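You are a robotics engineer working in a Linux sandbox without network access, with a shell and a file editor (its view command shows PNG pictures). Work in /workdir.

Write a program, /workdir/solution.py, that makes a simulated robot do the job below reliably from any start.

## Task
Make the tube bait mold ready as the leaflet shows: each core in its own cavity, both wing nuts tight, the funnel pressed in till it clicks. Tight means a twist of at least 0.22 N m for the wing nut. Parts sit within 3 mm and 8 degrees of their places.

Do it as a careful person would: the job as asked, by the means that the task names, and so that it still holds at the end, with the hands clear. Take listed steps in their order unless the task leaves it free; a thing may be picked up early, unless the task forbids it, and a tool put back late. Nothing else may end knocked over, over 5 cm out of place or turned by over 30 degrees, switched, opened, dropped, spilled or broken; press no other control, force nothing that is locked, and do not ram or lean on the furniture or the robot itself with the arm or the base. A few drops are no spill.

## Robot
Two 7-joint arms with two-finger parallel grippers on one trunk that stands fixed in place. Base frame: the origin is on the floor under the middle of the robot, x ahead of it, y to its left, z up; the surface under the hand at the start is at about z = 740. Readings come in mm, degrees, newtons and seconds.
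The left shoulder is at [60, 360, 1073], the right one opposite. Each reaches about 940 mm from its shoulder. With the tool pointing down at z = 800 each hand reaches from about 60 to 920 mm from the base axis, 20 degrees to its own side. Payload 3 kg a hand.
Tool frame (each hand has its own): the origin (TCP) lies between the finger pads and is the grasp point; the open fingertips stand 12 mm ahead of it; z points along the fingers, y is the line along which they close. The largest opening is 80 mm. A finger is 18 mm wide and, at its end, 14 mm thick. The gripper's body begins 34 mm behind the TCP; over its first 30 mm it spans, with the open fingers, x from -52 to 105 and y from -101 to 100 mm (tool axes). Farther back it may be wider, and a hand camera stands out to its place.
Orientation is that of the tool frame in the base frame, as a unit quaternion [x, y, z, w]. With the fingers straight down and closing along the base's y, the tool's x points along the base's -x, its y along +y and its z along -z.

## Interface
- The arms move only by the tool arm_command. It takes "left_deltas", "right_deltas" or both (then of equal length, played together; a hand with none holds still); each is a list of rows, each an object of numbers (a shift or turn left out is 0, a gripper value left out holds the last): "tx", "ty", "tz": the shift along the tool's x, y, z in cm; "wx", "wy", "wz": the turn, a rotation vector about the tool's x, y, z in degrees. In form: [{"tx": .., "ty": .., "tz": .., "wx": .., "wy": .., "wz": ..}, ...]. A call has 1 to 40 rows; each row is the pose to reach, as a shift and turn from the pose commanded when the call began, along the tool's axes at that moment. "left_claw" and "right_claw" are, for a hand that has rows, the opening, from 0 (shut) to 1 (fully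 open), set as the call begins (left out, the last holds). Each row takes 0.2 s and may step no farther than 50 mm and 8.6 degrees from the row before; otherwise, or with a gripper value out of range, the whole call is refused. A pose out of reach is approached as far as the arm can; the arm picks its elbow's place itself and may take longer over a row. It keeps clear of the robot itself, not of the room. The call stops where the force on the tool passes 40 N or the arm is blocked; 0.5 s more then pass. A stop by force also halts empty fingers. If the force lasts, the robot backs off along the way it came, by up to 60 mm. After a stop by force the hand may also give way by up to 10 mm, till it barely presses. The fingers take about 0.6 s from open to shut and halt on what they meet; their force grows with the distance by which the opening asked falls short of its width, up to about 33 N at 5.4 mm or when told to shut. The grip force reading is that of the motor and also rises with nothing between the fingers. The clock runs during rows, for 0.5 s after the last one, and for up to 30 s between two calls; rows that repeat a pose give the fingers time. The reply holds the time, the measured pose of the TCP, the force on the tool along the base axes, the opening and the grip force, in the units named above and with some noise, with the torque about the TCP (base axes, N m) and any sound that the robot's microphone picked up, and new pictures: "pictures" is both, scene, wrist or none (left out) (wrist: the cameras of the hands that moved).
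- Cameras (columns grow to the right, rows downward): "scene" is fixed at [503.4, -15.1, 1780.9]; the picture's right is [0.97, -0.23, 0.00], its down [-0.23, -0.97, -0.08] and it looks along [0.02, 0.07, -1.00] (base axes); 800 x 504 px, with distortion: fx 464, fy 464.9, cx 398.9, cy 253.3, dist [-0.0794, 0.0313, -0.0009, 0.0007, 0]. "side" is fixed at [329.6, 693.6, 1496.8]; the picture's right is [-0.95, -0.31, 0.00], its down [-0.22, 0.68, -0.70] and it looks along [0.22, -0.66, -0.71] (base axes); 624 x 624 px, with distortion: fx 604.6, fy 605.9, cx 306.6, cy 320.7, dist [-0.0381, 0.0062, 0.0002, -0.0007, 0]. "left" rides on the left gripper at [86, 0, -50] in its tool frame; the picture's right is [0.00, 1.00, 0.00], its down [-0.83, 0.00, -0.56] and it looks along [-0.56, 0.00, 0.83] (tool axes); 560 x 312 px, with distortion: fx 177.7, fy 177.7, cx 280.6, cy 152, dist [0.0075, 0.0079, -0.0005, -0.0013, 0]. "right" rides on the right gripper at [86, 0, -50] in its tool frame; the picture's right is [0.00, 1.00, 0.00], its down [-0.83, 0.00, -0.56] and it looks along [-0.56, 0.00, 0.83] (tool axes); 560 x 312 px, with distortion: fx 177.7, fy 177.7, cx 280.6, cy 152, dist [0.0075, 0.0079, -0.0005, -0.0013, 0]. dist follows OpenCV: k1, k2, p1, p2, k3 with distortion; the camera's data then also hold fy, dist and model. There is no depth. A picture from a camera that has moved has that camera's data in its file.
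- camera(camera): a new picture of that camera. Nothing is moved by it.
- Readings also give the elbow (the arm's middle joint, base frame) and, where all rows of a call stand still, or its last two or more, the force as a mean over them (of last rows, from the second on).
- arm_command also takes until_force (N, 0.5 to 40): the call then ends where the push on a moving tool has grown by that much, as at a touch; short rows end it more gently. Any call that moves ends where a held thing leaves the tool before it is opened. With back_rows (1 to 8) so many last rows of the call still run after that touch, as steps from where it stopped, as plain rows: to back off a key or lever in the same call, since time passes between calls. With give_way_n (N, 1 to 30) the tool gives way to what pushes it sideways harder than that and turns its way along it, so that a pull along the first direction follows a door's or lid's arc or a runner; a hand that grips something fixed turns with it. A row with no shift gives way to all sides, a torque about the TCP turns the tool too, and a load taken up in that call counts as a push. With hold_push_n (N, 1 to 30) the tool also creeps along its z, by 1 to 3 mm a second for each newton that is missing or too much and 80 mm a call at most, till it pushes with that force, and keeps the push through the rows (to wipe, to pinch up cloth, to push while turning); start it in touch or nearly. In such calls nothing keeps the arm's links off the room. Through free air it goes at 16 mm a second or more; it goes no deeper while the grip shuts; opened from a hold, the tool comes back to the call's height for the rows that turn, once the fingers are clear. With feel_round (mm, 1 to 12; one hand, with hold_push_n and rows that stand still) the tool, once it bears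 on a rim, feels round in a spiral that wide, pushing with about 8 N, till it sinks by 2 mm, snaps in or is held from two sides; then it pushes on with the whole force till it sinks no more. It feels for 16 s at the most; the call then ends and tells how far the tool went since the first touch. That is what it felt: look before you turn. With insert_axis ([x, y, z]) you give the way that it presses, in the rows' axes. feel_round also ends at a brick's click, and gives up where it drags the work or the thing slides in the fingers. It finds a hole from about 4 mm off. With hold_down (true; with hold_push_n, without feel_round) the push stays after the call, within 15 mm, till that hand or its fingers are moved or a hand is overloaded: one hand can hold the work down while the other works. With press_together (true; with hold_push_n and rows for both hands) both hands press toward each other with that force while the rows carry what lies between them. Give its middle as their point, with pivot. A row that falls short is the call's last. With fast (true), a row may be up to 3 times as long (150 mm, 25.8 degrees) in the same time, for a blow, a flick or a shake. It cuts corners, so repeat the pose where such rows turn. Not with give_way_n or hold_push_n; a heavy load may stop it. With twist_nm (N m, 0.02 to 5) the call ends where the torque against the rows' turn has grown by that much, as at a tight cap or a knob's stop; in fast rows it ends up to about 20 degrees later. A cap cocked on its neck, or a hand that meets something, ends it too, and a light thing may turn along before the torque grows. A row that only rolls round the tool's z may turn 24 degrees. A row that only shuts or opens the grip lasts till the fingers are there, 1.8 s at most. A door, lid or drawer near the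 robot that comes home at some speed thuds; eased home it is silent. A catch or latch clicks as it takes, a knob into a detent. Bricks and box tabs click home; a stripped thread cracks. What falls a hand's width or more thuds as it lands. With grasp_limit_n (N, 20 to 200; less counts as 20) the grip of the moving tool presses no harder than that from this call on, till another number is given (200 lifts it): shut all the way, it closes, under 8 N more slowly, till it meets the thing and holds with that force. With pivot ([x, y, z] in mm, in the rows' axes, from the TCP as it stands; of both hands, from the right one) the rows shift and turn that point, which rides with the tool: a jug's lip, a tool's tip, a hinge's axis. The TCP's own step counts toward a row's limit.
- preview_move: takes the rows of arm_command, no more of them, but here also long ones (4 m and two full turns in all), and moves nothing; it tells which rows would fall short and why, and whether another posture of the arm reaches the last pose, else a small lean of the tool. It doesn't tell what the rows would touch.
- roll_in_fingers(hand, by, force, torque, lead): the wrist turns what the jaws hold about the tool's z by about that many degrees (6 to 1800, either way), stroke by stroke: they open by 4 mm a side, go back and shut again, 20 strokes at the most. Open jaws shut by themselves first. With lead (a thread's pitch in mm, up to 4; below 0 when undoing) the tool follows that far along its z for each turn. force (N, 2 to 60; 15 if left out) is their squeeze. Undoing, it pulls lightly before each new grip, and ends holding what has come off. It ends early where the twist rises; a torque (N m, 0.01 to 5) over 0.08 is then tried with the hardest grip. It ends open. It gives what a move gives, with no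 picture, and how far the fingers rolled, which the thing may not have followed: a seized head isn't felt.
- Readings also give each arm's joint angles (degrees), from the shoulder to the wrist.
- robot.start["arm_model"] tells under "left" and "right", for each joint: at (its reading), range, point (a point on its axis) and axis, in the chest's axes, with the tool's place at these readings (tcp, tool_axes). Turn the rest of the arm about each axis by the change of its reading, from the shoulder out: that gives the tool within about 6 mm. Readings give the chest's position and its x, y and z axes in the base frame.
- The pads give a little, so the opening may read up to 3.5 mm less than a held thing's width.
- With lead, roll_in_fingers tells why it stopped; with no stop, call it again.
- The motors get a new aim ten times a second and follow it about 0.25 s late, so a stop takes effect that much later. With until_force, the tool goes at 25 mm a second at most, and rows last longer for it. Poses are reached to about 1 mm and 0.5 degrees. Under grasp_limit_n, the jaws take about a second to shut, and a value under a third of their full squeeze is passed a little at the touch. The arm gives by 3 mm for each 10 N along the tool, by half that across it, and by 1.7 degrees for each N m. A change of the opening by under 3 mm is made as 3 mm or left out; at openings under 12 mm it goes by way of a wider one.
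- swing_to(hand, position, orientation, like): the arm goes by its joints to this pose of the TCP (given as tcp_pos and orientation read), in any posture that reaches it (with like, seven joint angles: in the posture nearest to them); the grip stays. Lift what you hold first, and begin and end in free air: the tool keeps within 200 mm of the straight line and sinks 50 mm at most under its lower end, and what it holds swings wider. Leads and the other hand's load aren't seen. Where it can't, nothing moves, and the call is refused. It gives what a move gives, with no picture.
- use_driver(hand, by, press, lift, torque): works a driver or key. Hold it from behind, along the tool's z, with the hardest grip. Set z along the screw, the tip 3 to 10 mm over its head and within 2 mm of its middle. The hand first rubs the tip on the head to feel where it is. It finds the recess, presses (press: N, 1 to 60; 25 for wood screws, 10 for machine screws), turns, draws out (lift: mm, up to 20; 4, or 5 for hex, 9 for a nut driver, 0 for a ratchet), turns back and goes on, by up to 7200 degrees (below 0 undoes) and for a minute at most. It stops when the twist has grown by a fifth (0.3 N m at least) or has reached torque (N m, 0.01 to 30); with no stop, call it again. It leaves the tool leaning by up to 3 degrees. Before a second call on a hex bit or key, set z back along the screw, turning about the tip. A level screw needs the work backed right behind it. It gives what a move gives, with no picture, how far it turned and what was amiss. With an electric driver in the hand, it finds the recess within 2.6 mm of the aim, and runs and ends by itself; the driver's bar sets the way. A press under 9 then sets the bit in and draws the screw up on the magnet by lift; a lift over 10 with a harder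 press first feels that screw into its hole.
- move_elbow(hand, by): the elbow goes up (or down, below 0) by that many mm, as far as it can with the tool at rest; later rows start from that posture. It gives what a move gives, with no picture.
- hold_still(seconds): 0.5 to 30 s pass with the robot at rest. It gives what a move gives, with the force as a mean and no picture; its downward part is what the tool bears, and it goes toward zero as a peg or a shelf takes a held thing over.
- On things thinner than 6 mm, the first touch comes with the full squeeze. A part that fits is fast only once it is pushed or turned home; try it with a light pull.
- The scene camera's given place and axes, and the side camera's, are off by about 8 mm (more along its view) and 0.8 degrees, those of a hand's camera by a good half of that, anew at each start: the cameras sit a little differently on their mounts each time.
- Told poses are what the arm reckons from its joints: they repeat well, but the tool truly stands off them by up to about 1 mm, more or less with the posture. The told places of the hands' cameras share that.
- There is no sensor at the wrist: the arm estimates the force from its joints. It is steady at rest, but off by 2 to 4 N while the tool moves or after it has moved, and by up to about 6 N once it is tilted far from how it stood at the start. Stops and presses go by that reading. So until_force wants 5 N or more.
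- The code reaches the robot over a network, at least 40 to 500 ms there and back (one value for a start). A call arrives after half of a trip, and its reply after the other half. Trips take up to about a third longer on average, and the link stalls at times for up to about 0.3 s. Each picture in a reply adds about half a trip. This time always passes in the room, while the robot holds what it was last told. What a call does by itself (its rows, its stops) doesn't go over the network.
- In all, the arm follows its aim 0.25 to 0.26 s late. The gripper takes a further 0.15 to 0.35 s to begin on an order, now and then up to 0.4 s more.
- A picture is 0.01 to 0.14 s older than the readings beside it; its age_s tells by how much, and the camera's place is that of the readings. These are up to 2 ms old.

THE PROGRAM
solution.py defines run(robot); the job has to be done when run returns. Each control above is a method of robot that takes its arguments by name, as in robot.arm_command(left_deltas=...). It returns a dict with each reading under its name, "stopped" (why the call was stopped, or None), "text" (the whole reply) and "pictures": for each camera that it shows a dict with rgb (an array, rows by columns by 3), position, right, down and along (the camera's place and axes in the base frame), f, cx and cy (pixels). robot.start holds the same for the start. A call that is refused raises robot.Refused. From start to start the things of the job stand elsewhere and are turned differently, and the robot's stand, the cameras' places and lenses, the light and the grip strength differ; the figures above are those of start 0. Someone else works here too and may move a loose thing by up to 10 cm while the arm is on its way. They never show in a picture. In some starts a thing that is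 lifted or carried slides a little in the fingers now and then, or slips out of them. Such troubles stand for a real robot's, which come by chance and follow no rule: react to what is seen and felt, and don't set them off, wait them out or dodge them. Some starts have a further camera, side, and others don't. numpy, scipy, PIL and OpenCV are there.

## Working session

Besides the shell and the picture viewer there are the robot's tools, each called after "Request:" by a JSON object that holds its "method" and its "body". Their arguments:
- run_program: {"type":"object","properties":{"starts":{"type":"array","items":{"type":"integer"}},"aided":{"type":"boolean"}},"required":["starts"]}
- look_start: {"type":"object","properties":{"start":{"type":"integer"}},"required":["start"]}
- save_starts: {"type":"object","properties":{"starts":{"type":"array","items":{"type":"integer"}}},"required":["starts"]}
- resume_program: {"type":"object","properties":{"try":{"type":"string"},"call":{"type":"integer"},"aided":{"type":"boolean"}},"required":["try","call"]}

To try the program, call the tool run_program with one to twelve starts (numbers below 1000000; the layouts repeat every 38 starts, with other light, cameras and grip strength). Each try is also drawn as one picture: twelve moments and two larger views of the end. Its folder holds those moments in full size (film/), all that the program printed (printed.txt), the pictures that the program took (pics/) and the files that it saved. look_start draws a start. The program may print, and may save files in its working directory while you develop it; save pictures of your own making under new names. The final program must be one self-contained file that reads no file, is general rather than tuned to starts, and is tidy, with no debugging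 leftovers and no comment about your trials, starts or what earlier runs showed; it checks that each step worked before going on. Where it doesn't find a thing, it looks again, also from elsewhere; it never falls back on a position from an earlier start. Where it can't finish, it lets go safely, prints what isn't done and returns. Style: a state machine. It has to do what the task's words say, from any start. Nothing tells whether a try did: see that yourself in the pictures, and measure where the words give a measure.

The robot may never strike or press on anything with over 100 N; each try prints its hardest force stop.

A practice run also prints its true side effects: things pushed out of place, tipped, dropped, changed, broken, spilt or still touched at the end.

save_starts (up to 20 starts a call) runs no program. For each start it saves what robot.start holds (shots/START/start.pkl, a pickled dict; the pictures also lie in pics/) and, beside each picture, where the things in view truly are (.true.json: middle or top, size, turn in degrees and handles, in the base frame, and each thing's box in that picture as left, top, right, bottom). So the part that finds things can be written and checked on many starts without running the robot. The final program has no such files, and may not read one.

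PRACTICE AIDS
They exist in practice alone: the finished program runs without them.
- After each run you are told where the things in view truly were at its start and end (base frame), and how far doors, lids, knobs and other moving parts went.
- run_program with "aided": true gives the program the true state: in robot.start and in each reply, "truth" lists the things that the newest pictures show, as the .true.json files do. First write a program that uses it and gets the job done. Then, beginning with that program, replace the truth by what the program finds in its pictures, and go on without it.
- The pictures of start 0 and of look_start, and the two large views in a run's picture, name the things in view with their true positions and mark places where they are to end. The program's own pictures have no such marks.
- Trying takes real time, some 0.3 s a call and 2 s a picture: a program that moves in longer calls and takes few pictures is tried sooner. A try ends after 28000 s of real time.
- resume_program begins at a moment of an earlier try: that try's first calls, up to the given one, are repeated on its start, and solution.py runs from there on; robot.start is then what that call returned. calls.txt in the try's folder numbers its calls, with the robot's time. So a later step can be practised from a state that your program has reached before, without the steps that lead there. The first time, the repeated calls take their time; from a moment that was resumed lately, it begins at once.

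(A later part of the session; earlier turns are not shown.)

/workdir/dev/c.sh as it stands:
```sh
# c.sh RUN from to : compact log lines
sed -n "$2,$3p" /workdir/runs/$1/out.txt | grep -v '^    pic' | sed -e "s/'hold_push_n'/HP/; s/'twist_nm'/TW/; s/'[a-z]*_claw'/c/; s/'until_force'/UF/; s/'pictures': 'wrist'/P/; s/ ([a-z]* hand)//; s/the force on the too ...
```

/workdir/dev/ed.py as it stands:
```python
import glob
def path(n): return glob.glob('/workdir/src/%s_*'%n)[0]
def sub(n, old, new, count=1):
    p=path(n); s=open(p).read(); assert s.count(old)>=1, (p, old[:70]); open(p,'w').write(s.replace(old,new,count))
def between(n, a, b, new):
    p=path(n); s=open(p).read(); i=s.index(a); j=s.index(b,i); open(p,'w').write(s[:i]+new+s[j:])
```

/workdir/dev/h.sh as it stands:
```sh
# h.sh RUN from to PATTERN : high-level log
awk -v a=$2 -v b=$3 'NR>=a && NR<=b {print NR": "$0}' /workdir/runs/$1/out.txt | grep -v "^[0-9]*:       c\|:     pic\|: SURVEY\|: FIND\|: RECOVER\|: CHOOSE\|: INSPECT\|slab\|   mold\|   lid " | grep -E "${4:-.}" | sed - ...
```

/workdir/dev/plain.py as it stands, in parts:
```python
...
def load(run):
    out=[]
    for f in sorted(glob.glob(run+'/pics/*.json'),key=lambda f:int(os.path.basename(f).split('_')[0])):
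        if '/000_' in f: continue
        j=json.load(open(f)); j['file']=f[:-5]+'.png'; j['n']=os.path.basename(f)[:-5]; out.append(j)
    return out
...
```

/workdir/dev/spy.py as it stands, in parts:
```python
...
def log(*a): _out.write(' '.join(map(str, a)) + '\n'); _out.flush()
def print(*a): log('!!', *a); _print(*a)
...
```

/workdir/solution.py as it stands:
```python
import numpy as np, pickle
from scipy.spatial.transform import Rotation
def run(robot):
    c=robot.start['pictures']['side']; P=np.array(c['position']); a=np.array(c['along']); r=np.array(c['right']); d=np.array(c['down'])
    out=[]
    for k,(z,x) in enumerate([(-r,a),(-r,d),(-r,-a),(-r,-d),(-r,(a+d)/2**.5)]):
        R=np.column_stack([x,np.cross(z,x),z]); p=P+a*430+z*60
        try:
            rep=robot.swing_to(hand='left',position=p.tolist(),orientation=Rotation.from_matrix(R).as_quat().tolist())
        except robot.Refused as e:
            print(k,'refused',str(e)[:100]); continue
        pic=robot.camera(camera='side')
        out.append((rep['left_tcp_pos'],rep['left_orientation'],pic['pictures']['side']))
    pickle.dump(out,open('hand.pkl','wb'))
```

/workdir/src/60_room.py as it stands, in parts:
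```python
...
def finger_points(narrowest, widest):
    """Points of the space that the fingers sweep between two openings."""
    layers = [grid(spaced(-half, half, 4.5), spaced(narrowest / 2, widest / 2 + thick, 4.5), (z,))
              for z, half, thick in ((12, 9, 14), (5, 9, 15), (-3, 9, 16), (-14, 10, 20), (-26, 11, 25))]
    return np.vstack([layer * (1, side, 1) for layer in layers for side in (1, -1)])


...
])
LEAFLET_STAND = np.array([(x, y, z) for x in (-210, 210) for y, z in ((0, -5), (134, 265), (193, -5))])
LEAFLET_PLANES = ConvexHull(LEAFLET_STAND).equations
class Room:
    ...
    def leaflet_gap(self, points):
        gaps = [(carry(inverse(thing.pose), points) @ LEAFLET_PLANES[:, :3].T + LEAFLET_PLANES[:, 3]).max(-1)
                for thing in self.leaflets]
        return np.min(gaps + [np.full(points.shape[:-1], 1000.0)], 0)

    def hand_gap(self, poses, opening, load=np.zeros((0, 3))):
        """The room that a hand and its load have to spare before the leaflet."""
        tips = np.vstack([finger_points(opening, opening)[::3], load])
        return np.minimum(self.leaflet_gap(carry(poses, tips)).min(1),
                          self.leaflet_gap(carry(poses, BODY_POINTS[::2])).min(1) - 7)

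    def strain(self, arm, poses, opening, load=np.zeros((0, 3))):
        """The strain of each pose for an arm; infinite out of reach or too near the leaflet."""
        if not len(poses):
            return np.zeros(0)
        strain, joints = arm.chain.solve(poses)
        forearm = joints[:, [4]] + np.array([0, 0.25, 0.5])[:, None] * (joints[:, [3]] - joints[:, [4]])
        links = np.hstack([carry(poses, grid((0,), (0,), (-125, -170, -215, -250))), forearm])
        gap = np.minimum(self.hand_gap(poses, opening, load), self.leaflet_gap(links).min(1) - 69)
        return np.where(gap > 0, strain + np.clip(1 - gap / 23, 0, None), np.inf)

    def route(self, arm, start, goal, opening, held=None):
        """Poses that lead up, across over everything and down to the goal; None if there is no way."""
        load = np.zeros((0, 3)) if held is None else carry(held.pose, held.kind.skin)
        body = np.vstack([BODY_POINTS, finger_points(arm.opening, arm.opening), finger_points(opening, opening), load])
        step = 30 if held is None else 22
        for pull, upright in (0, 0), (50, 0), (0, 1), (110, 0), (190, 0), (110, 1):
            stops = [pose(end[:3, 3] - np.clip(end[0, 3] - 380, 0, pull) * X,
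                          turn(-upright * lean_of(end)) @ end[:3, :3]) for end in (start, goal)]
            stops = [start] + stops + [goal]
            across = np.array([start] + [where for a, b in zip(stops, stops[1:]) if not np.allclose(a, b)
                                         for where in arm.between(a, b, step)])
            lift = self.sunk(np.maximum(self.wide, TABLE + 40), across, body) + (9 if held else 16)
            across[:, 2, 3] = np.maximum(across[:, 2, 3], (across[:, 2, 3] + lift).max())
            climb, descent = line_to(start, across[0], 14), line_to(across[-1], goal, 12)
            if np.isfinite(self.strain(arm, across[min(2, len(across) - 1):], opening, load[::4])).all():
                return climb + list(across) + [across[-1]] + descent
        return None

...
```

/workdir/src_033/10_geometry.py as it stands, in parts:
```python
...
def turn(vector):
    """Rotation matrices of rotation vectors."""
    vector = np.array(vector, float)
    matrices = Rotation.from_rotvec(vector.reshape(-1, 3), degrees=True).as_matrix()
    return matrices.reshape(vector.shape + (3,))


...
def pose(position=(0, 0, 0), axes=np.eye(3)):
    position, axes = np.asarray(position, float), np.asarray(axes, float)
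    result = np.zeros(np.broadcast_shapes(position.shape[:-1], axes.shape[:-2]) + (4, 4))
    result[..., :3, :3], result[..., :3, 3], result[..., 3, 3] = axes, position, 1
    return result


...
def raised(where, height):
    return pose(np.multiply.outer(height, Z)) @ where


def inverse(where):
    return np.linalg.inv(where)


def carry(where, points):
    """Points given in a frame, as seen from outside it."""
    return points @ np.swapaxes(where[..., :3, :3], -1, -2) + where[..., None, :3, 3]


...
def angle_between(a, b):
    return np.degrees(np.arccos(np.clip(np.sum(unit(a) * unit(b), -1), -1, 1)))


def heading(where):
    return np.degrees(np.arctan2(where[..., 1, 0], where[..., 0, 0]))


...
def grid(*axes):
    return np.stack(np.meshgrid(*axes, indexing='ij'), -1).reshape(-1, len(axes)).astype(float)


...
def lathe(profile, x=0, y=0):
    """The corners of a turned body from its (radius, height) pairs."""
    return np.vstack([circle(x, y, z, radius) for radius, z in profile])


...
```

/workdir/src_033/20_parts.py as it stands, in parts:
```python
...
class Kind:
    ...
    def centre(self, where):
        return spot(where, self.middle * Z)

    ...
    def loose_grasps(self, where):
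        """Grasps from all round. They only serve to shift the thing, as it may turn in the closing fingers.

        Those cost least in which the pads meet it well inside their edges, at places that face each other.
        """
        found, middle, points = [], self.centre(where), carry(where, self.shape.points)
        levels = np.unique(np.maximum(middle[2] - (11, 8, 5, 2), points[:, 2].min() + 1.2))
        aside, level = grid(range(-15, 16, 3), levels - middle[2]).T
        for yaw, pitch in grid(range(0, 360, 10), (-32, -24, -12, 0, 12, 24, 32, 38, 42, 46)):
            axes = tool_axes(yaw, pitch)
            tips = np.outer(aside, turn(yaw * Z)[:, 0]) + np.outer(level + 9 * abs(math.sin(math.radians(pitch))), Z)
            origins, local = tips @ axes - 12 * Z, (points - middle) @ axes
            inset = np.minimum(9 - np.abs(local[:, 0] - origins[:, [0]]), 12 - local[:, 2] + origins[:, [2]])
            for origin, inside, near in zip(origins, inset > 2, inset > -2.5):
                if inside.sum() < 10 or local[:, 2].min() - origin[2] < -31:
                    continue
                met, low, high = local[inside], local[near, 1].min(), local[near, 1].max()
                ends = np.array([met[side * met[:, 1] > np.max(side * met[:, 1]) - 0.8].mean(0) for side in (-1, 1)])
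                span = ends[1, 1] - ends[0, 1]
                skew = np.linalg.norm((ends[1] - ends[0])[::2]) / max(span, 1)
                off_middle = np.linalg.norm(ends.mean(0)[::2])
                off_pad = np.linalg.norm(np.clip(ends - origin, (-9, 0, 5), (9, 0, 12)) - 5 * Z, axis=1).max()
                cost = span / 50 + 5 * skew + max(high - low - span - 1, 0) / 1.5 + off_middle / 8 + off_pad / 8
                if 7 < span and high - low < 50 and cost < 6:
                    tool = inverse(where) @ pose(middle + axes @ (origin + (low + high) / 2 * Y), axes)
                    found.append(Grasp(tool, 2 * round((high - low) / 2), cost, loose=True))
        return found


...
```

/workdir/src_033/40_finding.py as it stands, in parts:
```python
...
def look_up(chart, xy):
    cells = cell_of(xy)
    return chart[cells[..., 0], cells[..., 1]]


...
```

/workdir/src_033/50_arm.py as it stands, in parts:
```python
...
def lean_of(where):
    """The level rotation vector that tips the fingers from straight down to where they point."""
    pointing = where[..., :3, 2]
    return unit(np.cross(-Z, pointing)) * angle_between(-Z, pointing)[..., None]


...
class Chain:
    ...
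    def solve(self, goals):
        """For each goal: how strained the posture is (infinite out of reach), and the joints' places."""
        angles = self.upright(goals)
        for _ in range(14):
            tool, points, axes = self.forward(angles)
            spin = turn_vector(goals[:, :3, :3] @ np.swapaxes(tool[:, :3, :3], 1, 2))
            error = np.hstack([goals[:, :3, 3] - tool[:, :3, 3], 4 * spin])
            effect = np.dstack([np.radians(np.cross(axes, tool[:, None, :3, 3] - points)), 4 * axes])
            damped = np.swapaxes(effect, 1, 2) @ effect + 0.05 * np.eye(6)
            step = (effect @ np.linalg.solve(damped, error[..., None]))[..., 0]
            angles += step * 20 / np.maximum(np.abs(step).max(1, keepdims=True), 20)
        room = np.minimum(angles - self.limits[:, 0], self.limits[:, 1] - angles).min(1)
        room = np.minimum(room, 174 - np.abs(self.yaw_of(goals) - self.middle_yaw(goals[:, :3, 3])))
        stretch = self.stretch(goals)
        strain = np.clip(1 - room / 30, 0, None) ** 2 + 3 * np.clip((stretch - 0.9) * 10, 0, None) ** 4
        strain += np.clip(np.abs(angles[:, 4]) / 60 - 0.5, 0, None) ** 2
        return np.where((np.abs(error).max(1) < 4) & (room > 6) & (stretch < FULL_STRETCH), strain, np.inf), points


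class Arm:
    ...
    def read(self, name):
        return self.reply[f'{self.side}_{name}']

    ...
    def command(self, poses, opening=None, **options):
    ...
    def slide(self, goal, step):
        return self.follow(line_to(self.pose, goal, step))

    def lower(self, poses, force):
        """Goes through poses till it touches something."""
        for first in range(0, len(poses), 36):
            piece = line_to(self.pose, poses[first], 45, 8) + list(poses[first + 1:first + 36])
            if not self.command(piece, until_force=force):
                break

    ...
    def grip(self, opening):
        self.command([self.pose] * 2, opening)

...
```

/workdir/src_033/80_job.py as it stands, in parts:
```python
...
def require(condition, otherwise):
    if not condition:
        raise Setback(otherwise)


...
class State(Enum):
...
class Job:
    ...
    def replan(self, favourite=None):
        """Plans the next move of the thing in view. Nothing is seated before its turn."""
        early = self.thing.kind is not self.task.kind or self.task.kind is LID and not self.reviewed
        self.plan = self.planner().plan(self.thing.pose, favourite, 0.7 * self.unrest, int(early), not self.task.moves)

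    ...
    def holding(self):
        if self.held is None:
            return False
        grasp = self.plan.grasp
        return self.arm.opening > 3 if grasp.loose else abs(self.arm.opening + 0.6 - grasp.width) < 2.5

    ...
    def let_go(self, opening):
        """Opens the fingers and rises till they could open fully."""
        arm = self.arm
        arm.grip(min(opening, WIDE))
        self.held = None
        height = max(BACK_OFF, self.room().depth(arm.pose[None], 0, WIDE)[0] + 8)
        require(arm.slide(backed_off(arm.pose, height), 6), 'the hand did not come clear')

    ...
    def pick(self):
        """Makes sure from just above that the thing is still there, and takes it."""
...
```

```bash
cd /workdir; grep -n "chain.solve\|\.solve(" src/*.py dev/*.py | grep -v linalg | cut -c1-150; grep -n "def look_up" -A8 src/*.py; python3 - <<'E'
exec(open('dev/ed.py').read())
sub(50,'''how strained the posture is (infinite out of reach), and the joints' places."""''','''how strained the posture is (infinite out of reach), and the joints' places and axes."""''')
sub(50,'''        return np.where((np.abs(error).max(1) < 4) & (room > 6) & (stretch < FULL_STRETCH), strain, np.inf), points
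''','''        reached = (np.abs(error).max(1) < 4) & (room > 6) & (stretch < FULL_STRETCH)
        return np.where(reached, strain, np.inf), points, axes
''')
sub(60,'''LEAFLET_STAND = ''','''WRIST_BALL = lathe([(18, -52), (37, -39), (50, -19)])[::2]
LEAFLET_STAND = ''')
between(60,'''        """The strain of each pose for an arm; infinite''','''    def route(''','''        """The strain of each pose for an arm; infinite out of reach or too near the leaflet or the wrist's housing."""
        if not len(poses):
            return np.zeros(0)
        strain, joints, axes = arm.chain.solve(poses)
        forearm = joints[:, [4]] + np.array([0, 0.25, 0.5])[:, None] * (joints[:, [3]] - joints[:, [4]])
        links = np.hstack([carry(poses, grid((0,), (0,), (-125, -170, -215, -250))), forearm])
        housing = np.hstack([joints[:, [5]] + aside * axes[:, [5]] + WRIST_BALL for aside in (0, 42, 85)])
        gap = np.min([self.hand_gap(poses, opening, load), self.leaflet_gap(links).min(1) - 69,
                      (housing[..., 2] - look_up(self.wide, housing)).min(1)], 0)
        return np.where(gap > 0, strain + np.clip(1 - gap / 23, 0, None), np.inf)

''')
sub(60,"infinite out of reach or too near the leaflet or the wrist's housing.","infinite out of reach, or where the arm would meet something.")
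E
python3 dev/t30.py | grep "^all\|^open"
```

```text
src/60_room.py:66:        strain, joints = arm.chain.solve(poses)
dev/final_028.py:1199:        strain, joints = arm.chain.solve(poses)
dev/t10.py:9:    print(np.abs(T[:,:3,3]-[e['read'][a.side+'_tcp_pos'] for e in E]).max(0)); t=time.time(); st,_=a.chain.solve(T); print(st,time.time()
dev/t13.py:17:        free=d<0; st=arm.chain.solve(poses[free])[0] if free.any() else np.zeros(0); st2=P.room.strain(arm,poses[free],50)
dev/t14.py:10:        P=pose(np.column_stack([60+r,-360+0*r,z+0*r]),tool_axes(yaw,sg*lean)); st=arm.chain.solve(P)[0]; out.append(r[np.isfinite(st)].m
dev/t14.py:16:    po=t.pose@np.array([g.tool for g in G]); free=np.array([room.depth(p[None],g.width,g.width+GAPE)[0]<0 for p,g in zip(po,G)]); print(
dev/t17.py:30:                txt+='NONE%s clear %d reach %s room %s picks %d'%(spot(inverse(M.pose),PIN.centre(w)).round(),ok.sum(),[int(np.isfinite(
src/40_finding.py:35:def look_up(chart, xy):
src/40_finding.py-36-    cells = cell_of(xy)
src/40_finding.py-37-    return chart[cells[..., 0], cells[..., 1]]
src/40_finding.py-38-
src/40_finding.py-39-
src/40_finding.py-40-def heights(solids):
src/40_finding.py-41-    """A chart of the highest top over each place of the table."""
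src/40_finding.py-42-    chart = np.full(CHART_SIZE, TABLE, np.float32)
src/40_finding.py-43-    for corners in sorted(solids, key=lambda corners: corners[:, 2].max()):
all left 
all right 270:6.1(g2.0 w34 p-42) 280:6.8(g3.0 w36 p-38) 290:7.2(g3.3 w40 p-38) 300:6.9(g3.1 w40 p-38)
open mold left 240:8.9(g4.8 w26 p-42)
open mold right 260:7.5(g2.8 w32 p-46) 270:5.3(g2.2 w34 p-42) 280:5.6(g2.8 w36 p-42) 290:6.6(g3.3 w40 p-38) 300:6.2(g2.4 w40 p-42)
```

```bash
cd /workdir; python3 - <<'E'
exec(open('dev/ed.py').read())
sub(20,'''        Those cost least in which the pads meet it well inside their edges, at places that face each other.
''','''        Those cost least in which the pads meet it well inside their edges, at places that face each other,
        and nearly as in one of its grips.
''')
sub(20,'''        aside, level = grid(range(-15, 16, 3), levels - middle[2]).T
''','''        aside, level = grid(range(-15, 16, 3), levels - middle[2]).T
        lines = [(grip.width, (where @ self.twins)[:, :3, :3] @ turn(grip.heading * Z)[:, 0]) for grip in self.grips]
''')
sub(20,'''            origins, local = tips @ axes''','''            snug = [width for width, along in lines if np.abs(along @ axes[:, 1]).max() > 0.97]
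            origins, local = tips @ axes''')
sub(20,'''                if 7 < span and high - low < 50 and cost < 6:
''','''                cost -= 1.3 * any(abs(span - width) < 2.5 for width in snug)
                if 7 < span and high - low < 50 and cost < 6:
''')
E
python3 dev/t30.py | grep "^all\|^open"
cat > dev/gym3.py <<'E'
# dev only: the far nut again and again, with the mold closed
_old_init3 = Job.__init__
def _init3(self, robot):
    _old_init3(self, robot)
    self.tasks = [t for t in self.tasks if t.name in ('blue core', 'upper half', 'first wing nut', 'second wing nut', 'funnel')]
    self.task = self.tasks[0]
Job.__init__ = _init3
_old_choose3, _old_pick3 = Job.choose, Job.pick
def _choose3(self):
    if not self.tasks[1].done: return _old_choose3(self)
    _S['cycle'] = _S.get('cycle', 0) + 1
    self.task = self.tasks[2]
    if _S['cycle'] > CYCLES or self.task.setbacks > 2: return State.LEAVE
    self.task.moves = 1
    self.thing = max([t for t in self.loose if t.kind is NUT], key=lambda t: t.centre[0])
    self.replan()
    return State.INSPECT
def _pick3(self):
    if self.thing.kind is NUT:
        p = self.plan; where = self.thing.pose
        _S.setdefault('home', where.copy())
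        log('   TRY at', self.thing.centre.round(), 'yaw %.0f' % heading(where), 'cost %.1f' % p.cost, 'loose', p.grasp.loose, 'w', p.grasp.width, 'gcost %.1f' % p.grasp.cost, 'dir %.0f' % ((np.degrees(np.arctan2(p.pick[1, 1], p.pick[0, 1])) - heading(where)) % 180), 'lean %.0f' % np.linalg.norm(lean_of(p.pick)), 'low %.1f' % (carry(p.pick, finger_points(0, 0))[:, 2].min() - TABLE), 'tilt %.0f' % angle_between(where[:3, 2], Z))
        p.goal = pose(np.append((NUT.centre(_S['home']) - self.thing.centre)[:2], 0)) @ p.pick @ inverse(p.grasp.tool)
        state = _old_pick3(self)
        self.arm.slide(raised(self.arm.pose, 60), 14); self.arm.command([self.arm.pose] * 8)
        log('   HELD w %.1f' % self.arm.opening)
        require(self.holding(), 'it has slipped')
        self.arm.slide(raised(p.goal @ inverse(self.held), 12), 8)
        self.arm.lower(raised(self.arm.pose, -np.arange(1.25, 15, 1.25)), 6)
        self.thing.pose = p.goal; self.let_go(self.arm.opening + GAPE)
        return State.CHOOSE
    return _old_pick3(self)
Job.choose, Job.pick = _choose3, _pick3
E
{ cat src/[0-9]*.py dev/spy.py; echo "CYCLES = 6"; cat dev/gym3.py; } > solution.py; python3 -m py_compile solution.py; rm -rf __pycache__
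```

```text
all left 
all right 270:6.1(g2.0 w34 p-42) 280:6.8(g3.0 w36 p-38) 290:7.2(g3.3 w40 p-38) 300:5.6(g1.8 w40 p-38)
open mold left 240:8.9(g4.8 w26 p-42)
open mold right 260:7.5(g2.8 w32 p-46) 270:5.3(g2.2 w34 p-42) 280:5.6(g2.8 w36 p-42) 290:6.6(g3.3 w40 p-38) 300:4.9(g1.1 w40 p-42)
```

Request:
{"method": "run_program", "body": {"starts": [134,172,58,20], "aided": true}}

```text
start 134: the program ran to its end; ended at 948 s after 343 calls; force stops 1, the hardest at 40 N; side effects: none; picture: runs/035_start134/film.png
truly, at the start (base frame, mm): mold core middle [561.0, 185.0, 751.0], turned -47.0 degrees; mold core middle [543.0, -21.0, 751.0], turned -112.0 degrees; mold core middle [613.0, -168.0, 751.0], turned -145.0 degrees; mold core middle [852.0, 61.0, 751.0], turned -155.0 degrees; dowel pin middle [782.0, -227.0, 753.0], turned 73.0 degrees; dowel pin middle [527.0, -233.0, 753.0], turned 15.0 degrees; upper mold half middle [678.0, -377.0, 763.0], turned -119.0 degrees; wing nut middle [879.0, -27.0, 748.0], turned 130.0 degrees; wing nut middle [806.0, -456.0, 748.0], turned 158.0 degrees; sprue funnel middle [844.0, -125.0, 751.0], turned -133.0 degrees
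truly, at the end (base frame, mm): mold core middle [561.0, 185.0, 751.0], turned -47.0 degrees; mold core middle [543.0, -21.0, 751.0], turned -112.0 degrees; mold core middle [613.0, -168.0, 751.0], turned -145.0 degrees; mold core middle [709.0, -112.0, 771.0], turned -90.0 degrees; dowel pin middle [782.0, -227.0, 753.0], turned 73.0 degrees; dowel pin middle [527.0, -233.0, 753.0], turned 15.0 degrees; upper mold half middle [720.0, -69.0, 791.0], turned -90.0 degrees; wing nut middle [915.0, -10.0, 747.0], turned -178.0 degrees; wing nut middle [806.0, -456.0, 748.0], turned 158.0 degrees; sprue funnel middle [844.0, -125.0, 751.0], turned -133.0 degrees
first wing nut: the fingers did not get hold of it as planned
first wing nut: there is no way to take it
Not done: first wing nut, second wing nut, funnel.

start 172: the program ran to its end; ended at 809 s after 307 calls; force stops 0; side effects: none; picture: runs/035_start172/film.png
truly, at the start (base frame, mm): mold core middle [561.0, 185.0, 751.0], turned -47.0 degrees; mold core middle [543.0, -20.0, 751.0], turned -112.0 degrees; mold core middle [613.0, -168.0, 751.0], turned -145.0 degrees; mold core middle [852.0, 61.0, 751.0], turned -155.0 degrees; dowel pin middle [782.0, -227.0, 753.0], turned 73.0 degrees; dowel pin middle [527.0, -232.0, 753.0], turned 15.0 degrees; upper mold half middle [678.0, -377.0, 763.0], turned -119.0 degrees; wing nut middle [879.0, -26.0, 748.0], turned 130.0 degrees; wing nut middle [806.0, -456.0, 748.0], turned 158.0 degrees; sprue funnel middle [844.0, -125.0, 751.0], turned -133.0 degrees
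truly, at the end (base frame, mm): mold core middle [561.0, 185.0, 751.0], turned -47.0 degrees; mold core middle [543.0, -20.0, 751.0], turned -112.0 degrees; mold core middle [613.0, -168.0, 751.0], turned -145.0 degrees; mold core middle [709.0, -112.0, 771.0], turned -90.0 degrees; dowel pin middle [782.0, -227.0, 753.0], turned 73.0 degrees; dowel pin middle [527.0, -232.0, 753.0], turned 15.0 degrees; upper mold half middle [720.0, -70.0, 791.0], turned -90.0 degrees; wing nut middle [901.0, 25.0, 748.0], turned 137.0 degrees; wing nut middle [806.0, -456.0, 748.0], turned 158.0 degrees; sprue funnel middle [844.0, -125.0, 751.0], turned -133.0 degrees
first wing nut: it is not where it was seen
first wing nut: there is no way to take it
first wing nut: there is no way to take it
Not done: first wing nut, second wing nut, funnel.

start 58: the program ran to its end; ended at 1044 s after 374 calls; force stops 0; side effects: none; picture: runs/035_start58/film.png
truly, at the start (base frame, mm): mold core middle [561.0, 185.0, 751.0], turned -47.0 degrees; mold core middle [543.0, -20.0, 751.0], turned -112.0 degrees; mold core middle [613.0, -168.0, 751.0], turned -145.0 degrees; mold core middle [852.0, 61.0, 751.0], turned -155.0 degrees; dowel pin middle [782.0, -227.0, 753.0], turned 73.0 degrees; dowel pin middle [527.0, -232.0, 753.0], turned 15.0 degrees; upper mold half middle [678.0, -377.0, 763.0], turned -119.0 degrees; wing nut middle [879.0, -26.0, 748.0], turned 130.0 degrees; wing nut middle [806.0, -456.0, 748.0], turned 158.0 degrees; sprue funnel middle [844.0, -125.0, 751.0], turned -133.0 degrees; pin rack middle [815.0, -330.0, 748.0], turned -90.0 degrees
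truly, at the end (base frame, mm): mold core middle [561.0, 185.0, 751.0], turned -47.0 degrees; mold core middle [543.0, -20.0, 751.0], turned -112.0 degrees; mold core middle [613.0, -168.0, 751.0], turned -145.0 degrees; mold core middle [709.0, -111.0, 771.0], turned -89.0 degrees; dowel pin middle [782.0, -227.0, 753.0], turned 73.0 degrees; dowel pin middle [527.0, -232.0, 753.0], turned 15.0 degrees; upper mold half middle [721.0, -69.0, 791.0], turned -90.0 degrees; wing nut middle [887.0, -1.0, 748.0], turned -40.0 degrees; wing nut middle [806.0, -456.0, 748.0], turned 158.0 degrees; sprue funnel middle [844.0, -125.0, 751.0], turned -133.0 degrees
upper half: it does not go in
first wing nut: the fingers did not get hold of it as planned
first wing nut: there is no way to take it
first wing nut: there is no way to take it
Not done: first wing nut, second wing nut, funnel.

start 20: the program ran to its end; ended at 697 s after 262 calls; force stops 0; side effects: none; picture: runs/035_start20/film.png
truly, at the start (base frame, mm): mold core middle [561.0, 185.0, 751.0], turned -47.0 degrees; mold core middle [543.0, -21.0, 751.0], turned -112.0 degrees; mold core middle [613.0, -168.0, 751.0], turned -145.0 degrees; mold core middle [852.0, 61.0, 751.0], turned -155.0 degrees; dowel pin middle [782.0, -227.0, 753.0], turned 73.0 degrees; dowel pin middle [527.0, -233.0, 753.0], turned 15.0 degrees; upper mold half middle [678.0, -377.0, 763.0], turned -119.0 degrees; wing nut middle [879.0, -27.0, 748.0], turned 130.0 degrees; wing nut middle [806.0, -456.0, 748.0], turned 158.0 degrees; sprue funnel middle [844.0, -125.0, 751.0], turned -133.0 degrees; pin rack middle [815.0, -330.0, 748.0], turned -90.0 degrees
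truly, at the end (base frame, mm): mold core middle [561.0, 185.0, 751.0], turned -47.0 degrees; mold core middle [543.0, -21.0, 751.0], turned -112.0 degrees; mold core middle [613.0, -168.0, 751.0], turned -145.0 degrees; mold core middle [709.0, -112.0, 771.0], turned -90.0 degrees; dowel pin middle [782.0, -227.0, 753.0], turned 73.0 degrees; dowel pin middle [527.0, -233.0, 753.0], turned 15.0 degrees; upper mold half middle [721.0, -70.0, 791.0], turned -90.0 degrees; wing nut middle [880.0, -27.0, 748.0], turned 132.0 degrees; wing nut middle [806.0, -456.0, 748.0], turned 158.0 degrees; sprue funnel middle [844.0, -125.0, 751.0], turned -133.0 degrees
Not done: first wing nut, second wing nut, funnel.
```

```bash
cd /workdir; for r in 134 172 58 20; do echo == $r; grep -n "TRY\|HELD\|^!!\|leant\|stopped in.*40" runs/035_start$r/out.txt | cut -c1-190; done
```

```text
== 134
261:   TRY at [878. -28. 748.] yaw 130 cost 7.8 loose True w 40 gcost 1.2 dir 170 lean 38 low 1.1 tilt 90
273:   HELD w 38.2
291:   TRY at [876. -27. 748.] yaw 130 cost 12.7 loose True w 38 gcost 3.9 dir 160 lean 38 low 1.2 tilt 91
304:   HELD w 36.4
321:   TRY at [878. -29. 748.] yaw 131 cost 13.1 loose True w 38 gcost 4.0 dir 159 lean 38 low 1.2 tilt 91
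334:   HELD w 36.4
352:   TRY at [877. -28. 748.] yaw 130 cost 12.8 loose True w 38 gcost 3.9 dir 160 lean 38 low 1.2 tilt 91
365:   HELD w 36.4
383:   TRY at [879. -28. 748.] yaw 130 cost 15.2 loose True w 40 gcost 5.1 dir 170 lean 38 low 1.2 tilt 91
393:      c236 r 2 {'right_claw': 0.0} [875.8, -29.8, 755.3] F [-0.5, 0.9, 2.2] Mz 0.19 w 0.0 q [  10   90   29   37  -34   21 -181] ['stops so far: 1, the hardest at 40 N', 'stopped in row 
394:!! first wing nut: the fingers did not get hold of it as planned
480:!! first wing nut: there is no way to take it
564:!! Not done: first wing nut, second wing nut, funnel.
== 172
257:!! first wing nut: it is not where it was seen
345:!! first wing nut: there is no way to take it
436:!! first wing nut: there is no way to take it
514:!! Not done: first wing nut, second wing nut, funnel.
== 58
244:!! upper half: it does not go in
315:   TRY at [878. -28. 748.] yaw 132 cost 7.5 loose True w 40 gcost 1.0 dir 168 lean 38 low 0.9 tilt 90
329:   HELD w 38.4
347:   TRY at [878. -27. 748.] yaw 131 cost 12.6 loose True w 40 gcost 3.5 dir 169 lean 38 low 1.2 tilt 90
359:!! first wing nut: the fingers did not get hold of it as planned
450:!! first wing nut: there is no way to take it
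541:!! first wing nut: there is no way to take it
623:!! Not done: first wing nut, second wing nut, funnel.
== 20
256:   TRY at [878. -27. 748.] yaw 130 cost 7.5 loose True w 40 gcost 1.0 dir 170 lean 38 low 0.9 tilt 90
270:   HELD w 38.6
288:   TRY at [880. -29. 748.] yaw 130 cost 9.3 loose True w 34 gcost 2.0 dir 140 lean 38 low 0.7 tilt 89
302:   HELD w 31.2
319:   TRY at [879. -27. 748.] yaw 132 cost 9.0 loose True w 34 gcost 2.1 dir 138 lean 38 low 1.2 tilt 90
332:   HELD w 31.2
349:   TRY at [879. -28. 748.] yaw 131 cost 9.2 loose True w 34 gcost 2.0 dir 139 lean 38 low 0.6 tilt 89
363:   HELD w 31.2
380:   TRY at [878. -26. 748.] yaw 131 cost 8.9 loose True w 34 gcost 2.0 dir 139 lean 38 low 1.2 tilt 91
394:   HELD w 31.2
411:   TRY at [879. -27. 748.] yaw 131 cost 9.3 loose True w 34 gcost 2.1 dir 139 lean 38 low 0.8 tilt 89
424:   HELD w 31.2
433:!! Not done: first wing nut, second wing nut, funnel.
```

```bash
cd /workdir; cat > dev/t35.py <<'E'
import pickle,sys,numpy as np
f=open('/workdir/runs/%s/pics.pkl'%sys.argv[1],'rb'); last=None
while True:
    try: e=pickle.load(f)
    except Exception: break
    if 'fit' in e: continue
    for t in e['truth'] or []:
        if sys.argv[2] in t['name'] and t.get('middle',[0])[0]>float(sys.argv[3]):
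            m=np.round(t['middle']).tolist()
            if last is None or np.abs(np.subtract(m,last)).max()>2: print(e['n'],e['state'],e['side'],m,{k:v for k,v in t.items() if 'turn' in k}); last=m
            else: pn=e['n']
E
python3 dev/t35.py 035_start172 "wing nut" 830; sh dev/h.sh 035_start172 150 260; sh dev/c.sh 035_start134 383 394 q 230;  sh dev/c.sh 035_start58 347 359 q 200
```

```text
151: SET_DOWN blue core
156: plan right cost 0.3 seats w 16 pick [610.5 169.2 765.1] lean [8.7 5. ] [-9.9 -0.2]
169: again blue core q0.85 [593.8 160. 751.3] yaw 122 tilt 0 | off [-0.2 -1. 0.3] yaw 119 tilt 0 [32, 33]
170: plan right cost 0.3 seats w 16 pick [610.9 169.7 765.1] lean [8.4 5.4] [-9.9 -0.2]
171: PICK blue core
178: judge blue core q0.85 [594.3 160. 751.3] yaw 123 tilt 0 | off [ 0.3 -1. 0.3] yaw 119 tilt 0 [34]
181: CARRY blue core
184: SEAT blue core
187: held blue core q0.85 [ 708.8 -111.4 788.2] yaw -90 tilt 2 | off [-0.2 0.6 0.2] yaw -90 tilt 1 [35]
188: moved [ 0.9 0.1 -0. ] [-0. 2.2 -0.1]
194: CHECK blue core
197: sighted yes d[-0.2 0.3 0.3] blue core q0.93 [ 708.2 -110.3 771.7] yaw -88 tilt 2 | off [-0.8 1.7 0.7] yaw -90 tilt 0 [36]
199: REVIEW upper half
208: sighted yes d[ 0.5 0.6 -0.4] blue core q0.92 [ 708.6 -109.9 771.5] yaw -88 tilt 2 | off [-0.4 2.1 0.5] yaw -90 tilt 0 [37, 38]
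210: plan right cost 0.0 seats w 22 pick [ 678.6 -376. 776.3] lean [0. 0.] [ 0.1 -0.2]
218: again upper half q0.89 [ 678.2 -375.6 762.8] yaw -119 tilt 0 | off [ 0.2 1.4 -0.2] yaw -119 tilt 0 [39, 40]
219: plan right cost 0.0 seats w 22 pick [ 678.2 -375.6 776.3] lean [-0.1 -0.1] [ 0.1 -0.2]
220: PICK upper half
225: judge upper half q0.81 [ 678.4 -375.8 762.8] yaw -119 tilt 0 | off [ 0.4 1.2 -0.2] yaw -119 tilt 0 [41]
228: CARRY upper half
230: SEAT upper half
233: held upper half q0.68 [718.2 -68.5 827.6] yaw -90 tilt 0 | off [-0.8 0.5 0.6] yaw -90 tilt 1 [42]
234: moved [-0.4 -0. -0. ] [ 0.2 -0.1 0.1]
241: CHECK upper half
244: sighted yes d[-0.5 -0.1 0.1] upper half q0.70 [719.3 -69.1 791.1] yaw -90 tilt 0 | off [-0.7 0.9 0.1] yaw -90 tilt 0 [43]
245: plan right cost 7.5 to [600. 140. 747.9] loose w 40 pick [875.1 -27.4 755.9] lean [ 21. -36.4] [ -0. -42.]
256: again wing nut q0.27 [864.5 -11.3 761.9] yaw -1 tilt 58 | off [-36.5 -36.3 13.9] yaw 137 tilt 90 [44, 45]
257: !! first wing nut: it is not where it was seen
TRY at [879. -28. 748.] yaw 130 cost 15.2 loose True w 40 gcost 5.1 dir 170 lean 38 low 1.2 tilt 91
PICK first wing nut  [call 229 clock 630 real 472]
c230 r 2 {c: 0.68} [829.2,-73.5,821.5] F [-2.1,2.4,3.5] Mz -0.04 w 54.1 q [ 13  58  10  77  21  13 -44] 
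c231 r 24  [860.8,-43.5,854.4] F [-2.4,2.8,0.7] Mz -0.09 w 54.1 q [   6   65   22   66  -21   17 -130] 
c232 r 16  [874.8,-30.3,791.3] F [0.3,2.7,2.9] Mz 0.02 w 54.1 q [   7   81   28   48  -36   19 -176] 
c233 r 2 {P} [874.7,-30.3,791.2] F [0.3,2.4,2.6] Mz 0.04 w 54.1 q [   7   81   28   48  -36   19 -176] 
judge wing nut q1.10 [880.2 -27.5 747.9] yaw 130 tilt 91 | off [ 1.2 -0.5 -0.1] yaw 130 tilt 90 [58]
c234 r 15 {UF: 8} [875.8,-29.7,756.0] F [-1.3,3.8,1.6] Mz -0.05 w 54.1 q [  10   89   29   37  -34   21 -181] 
c235 r 8 {UF: 5} [875.9,-29.7,755.5] F [-1.6,2.4,2.1] Mz 0.09 w 54.1 q [  10   90   29   36  -34   21 -181] ['stopped in row 5: touch']
c236 r 2 {c: 0.0} [875.8,-29.8,755.3] F [-0.5,0.9,2.2] Mz 0.19 w 0.0 q [  10   90   29   37  -34   21 -181] ['stops so far: 1,the hardest at 40 N','stopped in row 2: the force on the tool passed its limit at 40 N (the readings are
!! first wing nut: the fingers did not get hold of it as planned
TRY at [878. -27. 748.] yaw 131 cost 12.6 loose True w 40 gcost 3.5 dir 169 lean 38 low 1.2 tilt 90
PICK first wing nut  [call 200 clock 557 real 428]
c201 r 0 {'hand': 'right','by': 300} [816.3,-0.3,817.9] F [-1.7,-2.3,-0.4] Mz 0.16 w 80.1 q [ 35  66 -11  60 -31  36  74] ['right hand out of reach,approached as far as the arm can: row 1']
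c202 r 2 {c: 0.68} [816.3,-0.5,817.7] F [-1.8,-2.4,-0.5] Mz 0.17 w 54.0 q [ 35  66 -11  61 -31  36  74] 
c203 r 24  [848.3,-13.8,836.8] F [-0.2,0.2,1.2] Mz 0.03 w 54.0 q [ 14  67  17  59 -45  28 -53] 
c204 r 23  [876.5,-26.2,790.4] F [-0.6,-0.1,1.0] Mz 0.05 w 54.0 q [   4   86   40   44  -52   24 -171] 
c205 r 2 {P} [876.6,-26.7,790.2] F [-0.4,0.1,1.1] Mz 0.07 w 54.0 q [   4   86   40   44  -52   24 -171] 
judge wing nut q1.17 [879.1 -25.3 747.9] yaw 131 tilt 90 | off [ 0.1 -0.3 -0.1] yaw 131 tilt 90 [55]
c206 r 15 {UF: 8} [876.8,-26.2,756.1] F [-0.1,1.8,0.7] Mz -0.05 w 54.0 q [   8   94   41   31  -49   25 -178] 
c207 r 8 {UF: 5} [876.9,-26.1,755.4] F [0.0,1.2,0.7] Mz -0.03 w 54.0 q [  10   93   34   31  -40   24 -180] ['stopped in row 5: touch']
c208 r 2 {c: 0.0} [877.2,-25.4,755.3] F [-0.8,1.7,1.8] Mz 0.02 w 0.0 q [  11   94   35   30  -39   24 -181] 
!! first wing nut: the fingers did not get hold of it as planned
```

```bash
cd /workdir; python3 - <<'E'
import pickle
f=open('/workdir/runs/035_start172/pics.pkl','rb')
while True:
    e=pickle.load(f)
    if 'fit' not in e and e['truth']: print(e['truth'][0] if isinstance(e['truth'],list) else list(e['truth'].items())[0]); break
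E
grep -n "^PICK\|^SURVEY\|^CALIB\|^FIND" runs/035_start172/out.txt | head; grep -n "found wing" runs/035_start172/out.txt | head -4 | cut -c1-200; grep -i "someone\|moved" runs/035_start172/calls.txt | head
```

```text
{'name': 'mold core', 'centre': [561.0, 185.0, 751.0], 'size': [16.0, 40.0, 23.0], 'yaw': -47.0, 'tilt': 0, 'foot_top_z': [740.0, 763.0]}
26:SURVEY blue core  [call 17 clock 37 real 26]
75:CALIBRATE blue core  [call 50 clock 119 real 80]
113:FIND blue core  [call 74 clock 192 real 132]
138:PICK blue core  [call 83 clock 231 real 175]
171:PICK blue core  [call 104 clock 287 real 216]
220:PICK upper half  [call 128 clock 343 real 259]
264:SURVEY first wing nut  [call 153 clock 412 real 313]
323:FIND first wing nut  [call 193 clock 512 real 377]
352:SURVEY first wing nut  [call 207 clock 554 real 406]
410:FIND first wing nut  [call 246 clock 648 real 469]
120:   found wing nut q1.05 [ 806.8 -455.6  747.7] yaw 158 tilt 90 | off [ 0.8  0.4 -0.3] yaw 158 tilt 90 [12, 13, 9]
121:   found wing nut q0.98 [877.9 -26.4 747.7] yaw 130 tilt 90 | off [-1.1 -0.4 -0.3] yaw 130 tilt 90 [22, 28, 24]
328:   found wing nut q1.02 [ 806.5 -455.2  747.6] yaw 160 tilt 90 | off [ 0.5  0.8 -0.4] yaw 158 tilt 90 [51, 52, 46]
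329:   found wing nut q1.00 [899.7  24.9 747.7] yaw 137 tilt 90 | off [-1.3 -0.1 -0.3] yaw 137 tilt 90 [62, 59, 53]
```

```bash
cd /workdir; sed -i "s/t.get('middle',\[0\])/t['centre']/; s/t\['middle'\]/t['centre']/; s/if 'turn' in k/if k in('yaw','tilt')/" dev/t35.py; sed -i 's/else: pn=e\[.n.\]/else: print("  same",e["n"],end="")/' dev/t35.py; python3 dev/t35.py 035_start172 "wing nut" 830 | cut -c1-400; sh dev/c.sh 035_start172 128 156 q 200;  sh dev/c.sh 035_start172 245 256 q 200
```

```text
0 explore left [879.0, -26.0, 748.0] {'yaw': 130.0, 'tilt': 90}
  same 1  same 2  same 3  same 4  same 5  same 6  same 7  same 8  same 9  same 10  same 11  same 12  same 13  same 14  same 15  same 16  same 17  same 18  same 19  same 20  same 21  same 22  same 23  same 24  same 25  same 26  same 27  same 28  same 29  same 30  same 31  same 32  same 33  same 34  same 35  same 36  same 37  same 38  same 39  same 40  same 41  same 42  same 4344 inspect right [901.
  same 45  same 46  same 47  same 48  same 49  same 50  same 51  same 52  same 53  same 54  same 55  same 56  same 57  same 58  same 59  same 60  same 61  same 62  same 63  same 64  same 65  same 66  same 67  same 68  same 69  same 70  same 71  same 72  same 73  same 74  same 75  same 76  same 77  same 78  same 79  same 80  same 81  same 82  same 83  same 84  same 85  same 86  same 87  same 88  sa
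c78 l 1  [817.1,84.3,824.2] F [-0.6,1.6,0.7] Mz 0.09 w 79.9 q [ 15  58   8  70 -20  37  32] 
c79 l 1  [817.2,83.9,824.4] F [-0.6,1.5,1.4] Mz 0.1 w 79.9 q [ 16  58   7  70 -20  37  33] 
c80 l 2 {P} [817.2,83.9,824.4] F [-0.6,1.6,1.5] Mz 0.1 w 79.9 q [ 16  58   7  70 -20  37  33] 
c81 l 24  [821.9,77.1,826.6] F [0.2,0.6,0.3] Mz -0.04 w 79.9 q [  4  64  28  65 -43  44 -86] 
c82 l 11  [821.8,74.1,825.2] F [0.6,0.3,0.4] Mz 0.05 w 79.9 q [   1   65   33   65  -50   45 -135] 
c83 l 2 {P} [821.9,74.1,825.3] F [0.6,0.3,0.4] Mz 0.05 w 79.9 q [   1   65   33   65  -50   45 -135] 
again blue core q1.00 [852.6  61.2 751.3] yaw -153 tilt 0 | off [0.6 0.2 0.3] yaw -155 tilt 0 [29,30]
plan left cost 3.3 to [610.  170.  751.5]  w 16 pick [842.5  81.2 758.7] lean [-26.8 -13.5] [-15.  26.]
PICK blue core  [call 83 clock 231 real 175]
c84 l 0 {'hand': 'left','by': 300} [822.2,74.8,825.8] F [-0.4,1.8,1.2] Mz 0.07 w 79.9 q [  10   61   16   67  -31   40 -142] ['left hand out of reach,approached as far as the arm can: row 1']
c85 l 2 {c: 0.38} [821.9,74.3,825.7] F [-0.4,1.9,1.1] Mz 0.01 w 29.6 q [  10   61   16   67  -31   40 -142] 
c86 l 24  [842.8,81.2,816.3] F [-0.6,0.7,0.9] Mz 0.31 w 29.6 q [  5  66  20  63  10  34 -60] 
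c87 l 2  [842.6,81.2,793.2] F [-0.1,0.2,1.6] Mz 0.3 w 29.6 q [  5  69  20  61  10  33 -61] 
c88 l 2 {P} [842.8,81.4,793.4] F [-0.2,0.5,1.3] Mz 0.2 w 29.6 q [  5  69  20  61  10  33 -61] 
judge blue core q1.38 [852.8  60.8 751.3] yaw -154 tilt 0 | off [ 0.8 -0.2  0.3] yaw -155 tilt 0 [31]
c89 l 15 {UF: 8} [842.3,80.5,758.5] F [0.2,1.6,1.1] Mz 0.2 w 29.6 q [  6  74  20  56   9  33 -62] 
c90 l 2 {c: 0.0} [842.6,81.6,758.4] F [0.5,1.7,1.0] Mz 0.08 w 15.5 q [  6  74  20  56   9  33 -62] 
CARRY blue core  [call 90 clock 249 real 186]
c91 l 24  [613.0,171.6,804.4] F [0.4,0.4,-0.5] Mz 0.37 w 15.5 q [ -17   47   34  100   -5   62 -134] 
c92 l 3  [613.3,171.7,774.3] F [0.0,1.4,1.2] Mz 0.36 w 15.5 q [ -16   50   33   99   -6   60 -134] 
SET_DOWN blue core  [call 92 clock 256 real 193]
c93 l 16 {UF: 6} [613.5,171.7,758.5] F [1.8,1.8,0.3] Mz 0.45 w 15.5 q [ -15   52   32   98   -7   59 -134] ['stopped in row 16: touch']
c94 l 2 {c: 0.37} [613.5,171.7,758.5] F [1.8,1.3,0.1] Mz 0.44 w 29.2 q [ -15   52   32   98   -7   59 -134] 
c95 l 6  [613.6,171.8,793.5] F [0.8,0.4,0.4] Mz 0.13 w 29.2 q [ -17   48   34  100   -6   61 -134] 
CHOOSE blue core  [call 95 clock 263 real 200]
plan right cost 0.3 seats  w 16 pick [610.5 169.2 765.1] lean [8.7 5. ] [-9.9 -0.2]
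plan right cost 7.5 to [600.  140.  747.9] loose w 40 pick [875.1 -27.4 755.9] lean [ 21.  -36.4] [ -0. -42.]
INSPECT first wing nut  [call 141 clock 375 real 286]
c142 r 0 {'hand': 'right','by': 300} [719.6,-69.0,839.8] F [-0.6,-0.5,0.7] Mz 0.1 w 35.5 q [  11   48   16   83  -15   51 -148] ['right hand out of reach,approached as far as the arm can: row 1']
c143 r 2 {c: 1.0} [719.5,-69.1,839.4] F [-0.4,-1.6,1.9] Mz 0.07 w 79.9 q [  11   48   16   83  -16   51 -148] 
c144 r 12  [843.1,-39.2,795.5] F [-0.7,-1.5,0.4] Mz 0.12 w 79.9 q [  14   74   17   48  -23   42 -170] 
c145 r 2 {P} [843.2,-39.4,795.4] F [-0.5,-1.5,0.4] Mz 0.15 w 79.9 q [  14   74   17   48  -23   42 -170] 
c146 r 24  [837.9,-55.0,847.8] F [-0.5,-0.9,2.1] Mz 0.08 w 79.9 q [ 17  58   6  72   9  22 -76] 
c147 r 12  [836.0,-61.4,819.0] F [0.3,-1.8,1.1] Mz 0.01 w 79.9 q [ 18  60   5  73  28  15 -46] 
c148 r 2 {P} [835.9,-61.4,819.3] F [0.2,-1.8,1.0] Mz 0.0 w 79.9 q [ 18  60   5  73  28  15 -46] 
again wing nut q0.27 [864.5 -11.3 761.9] yaw -1 tilt 58 | off [-36.5 -36.3  13.9] yaw 137 tilt 90 [44,45]
```

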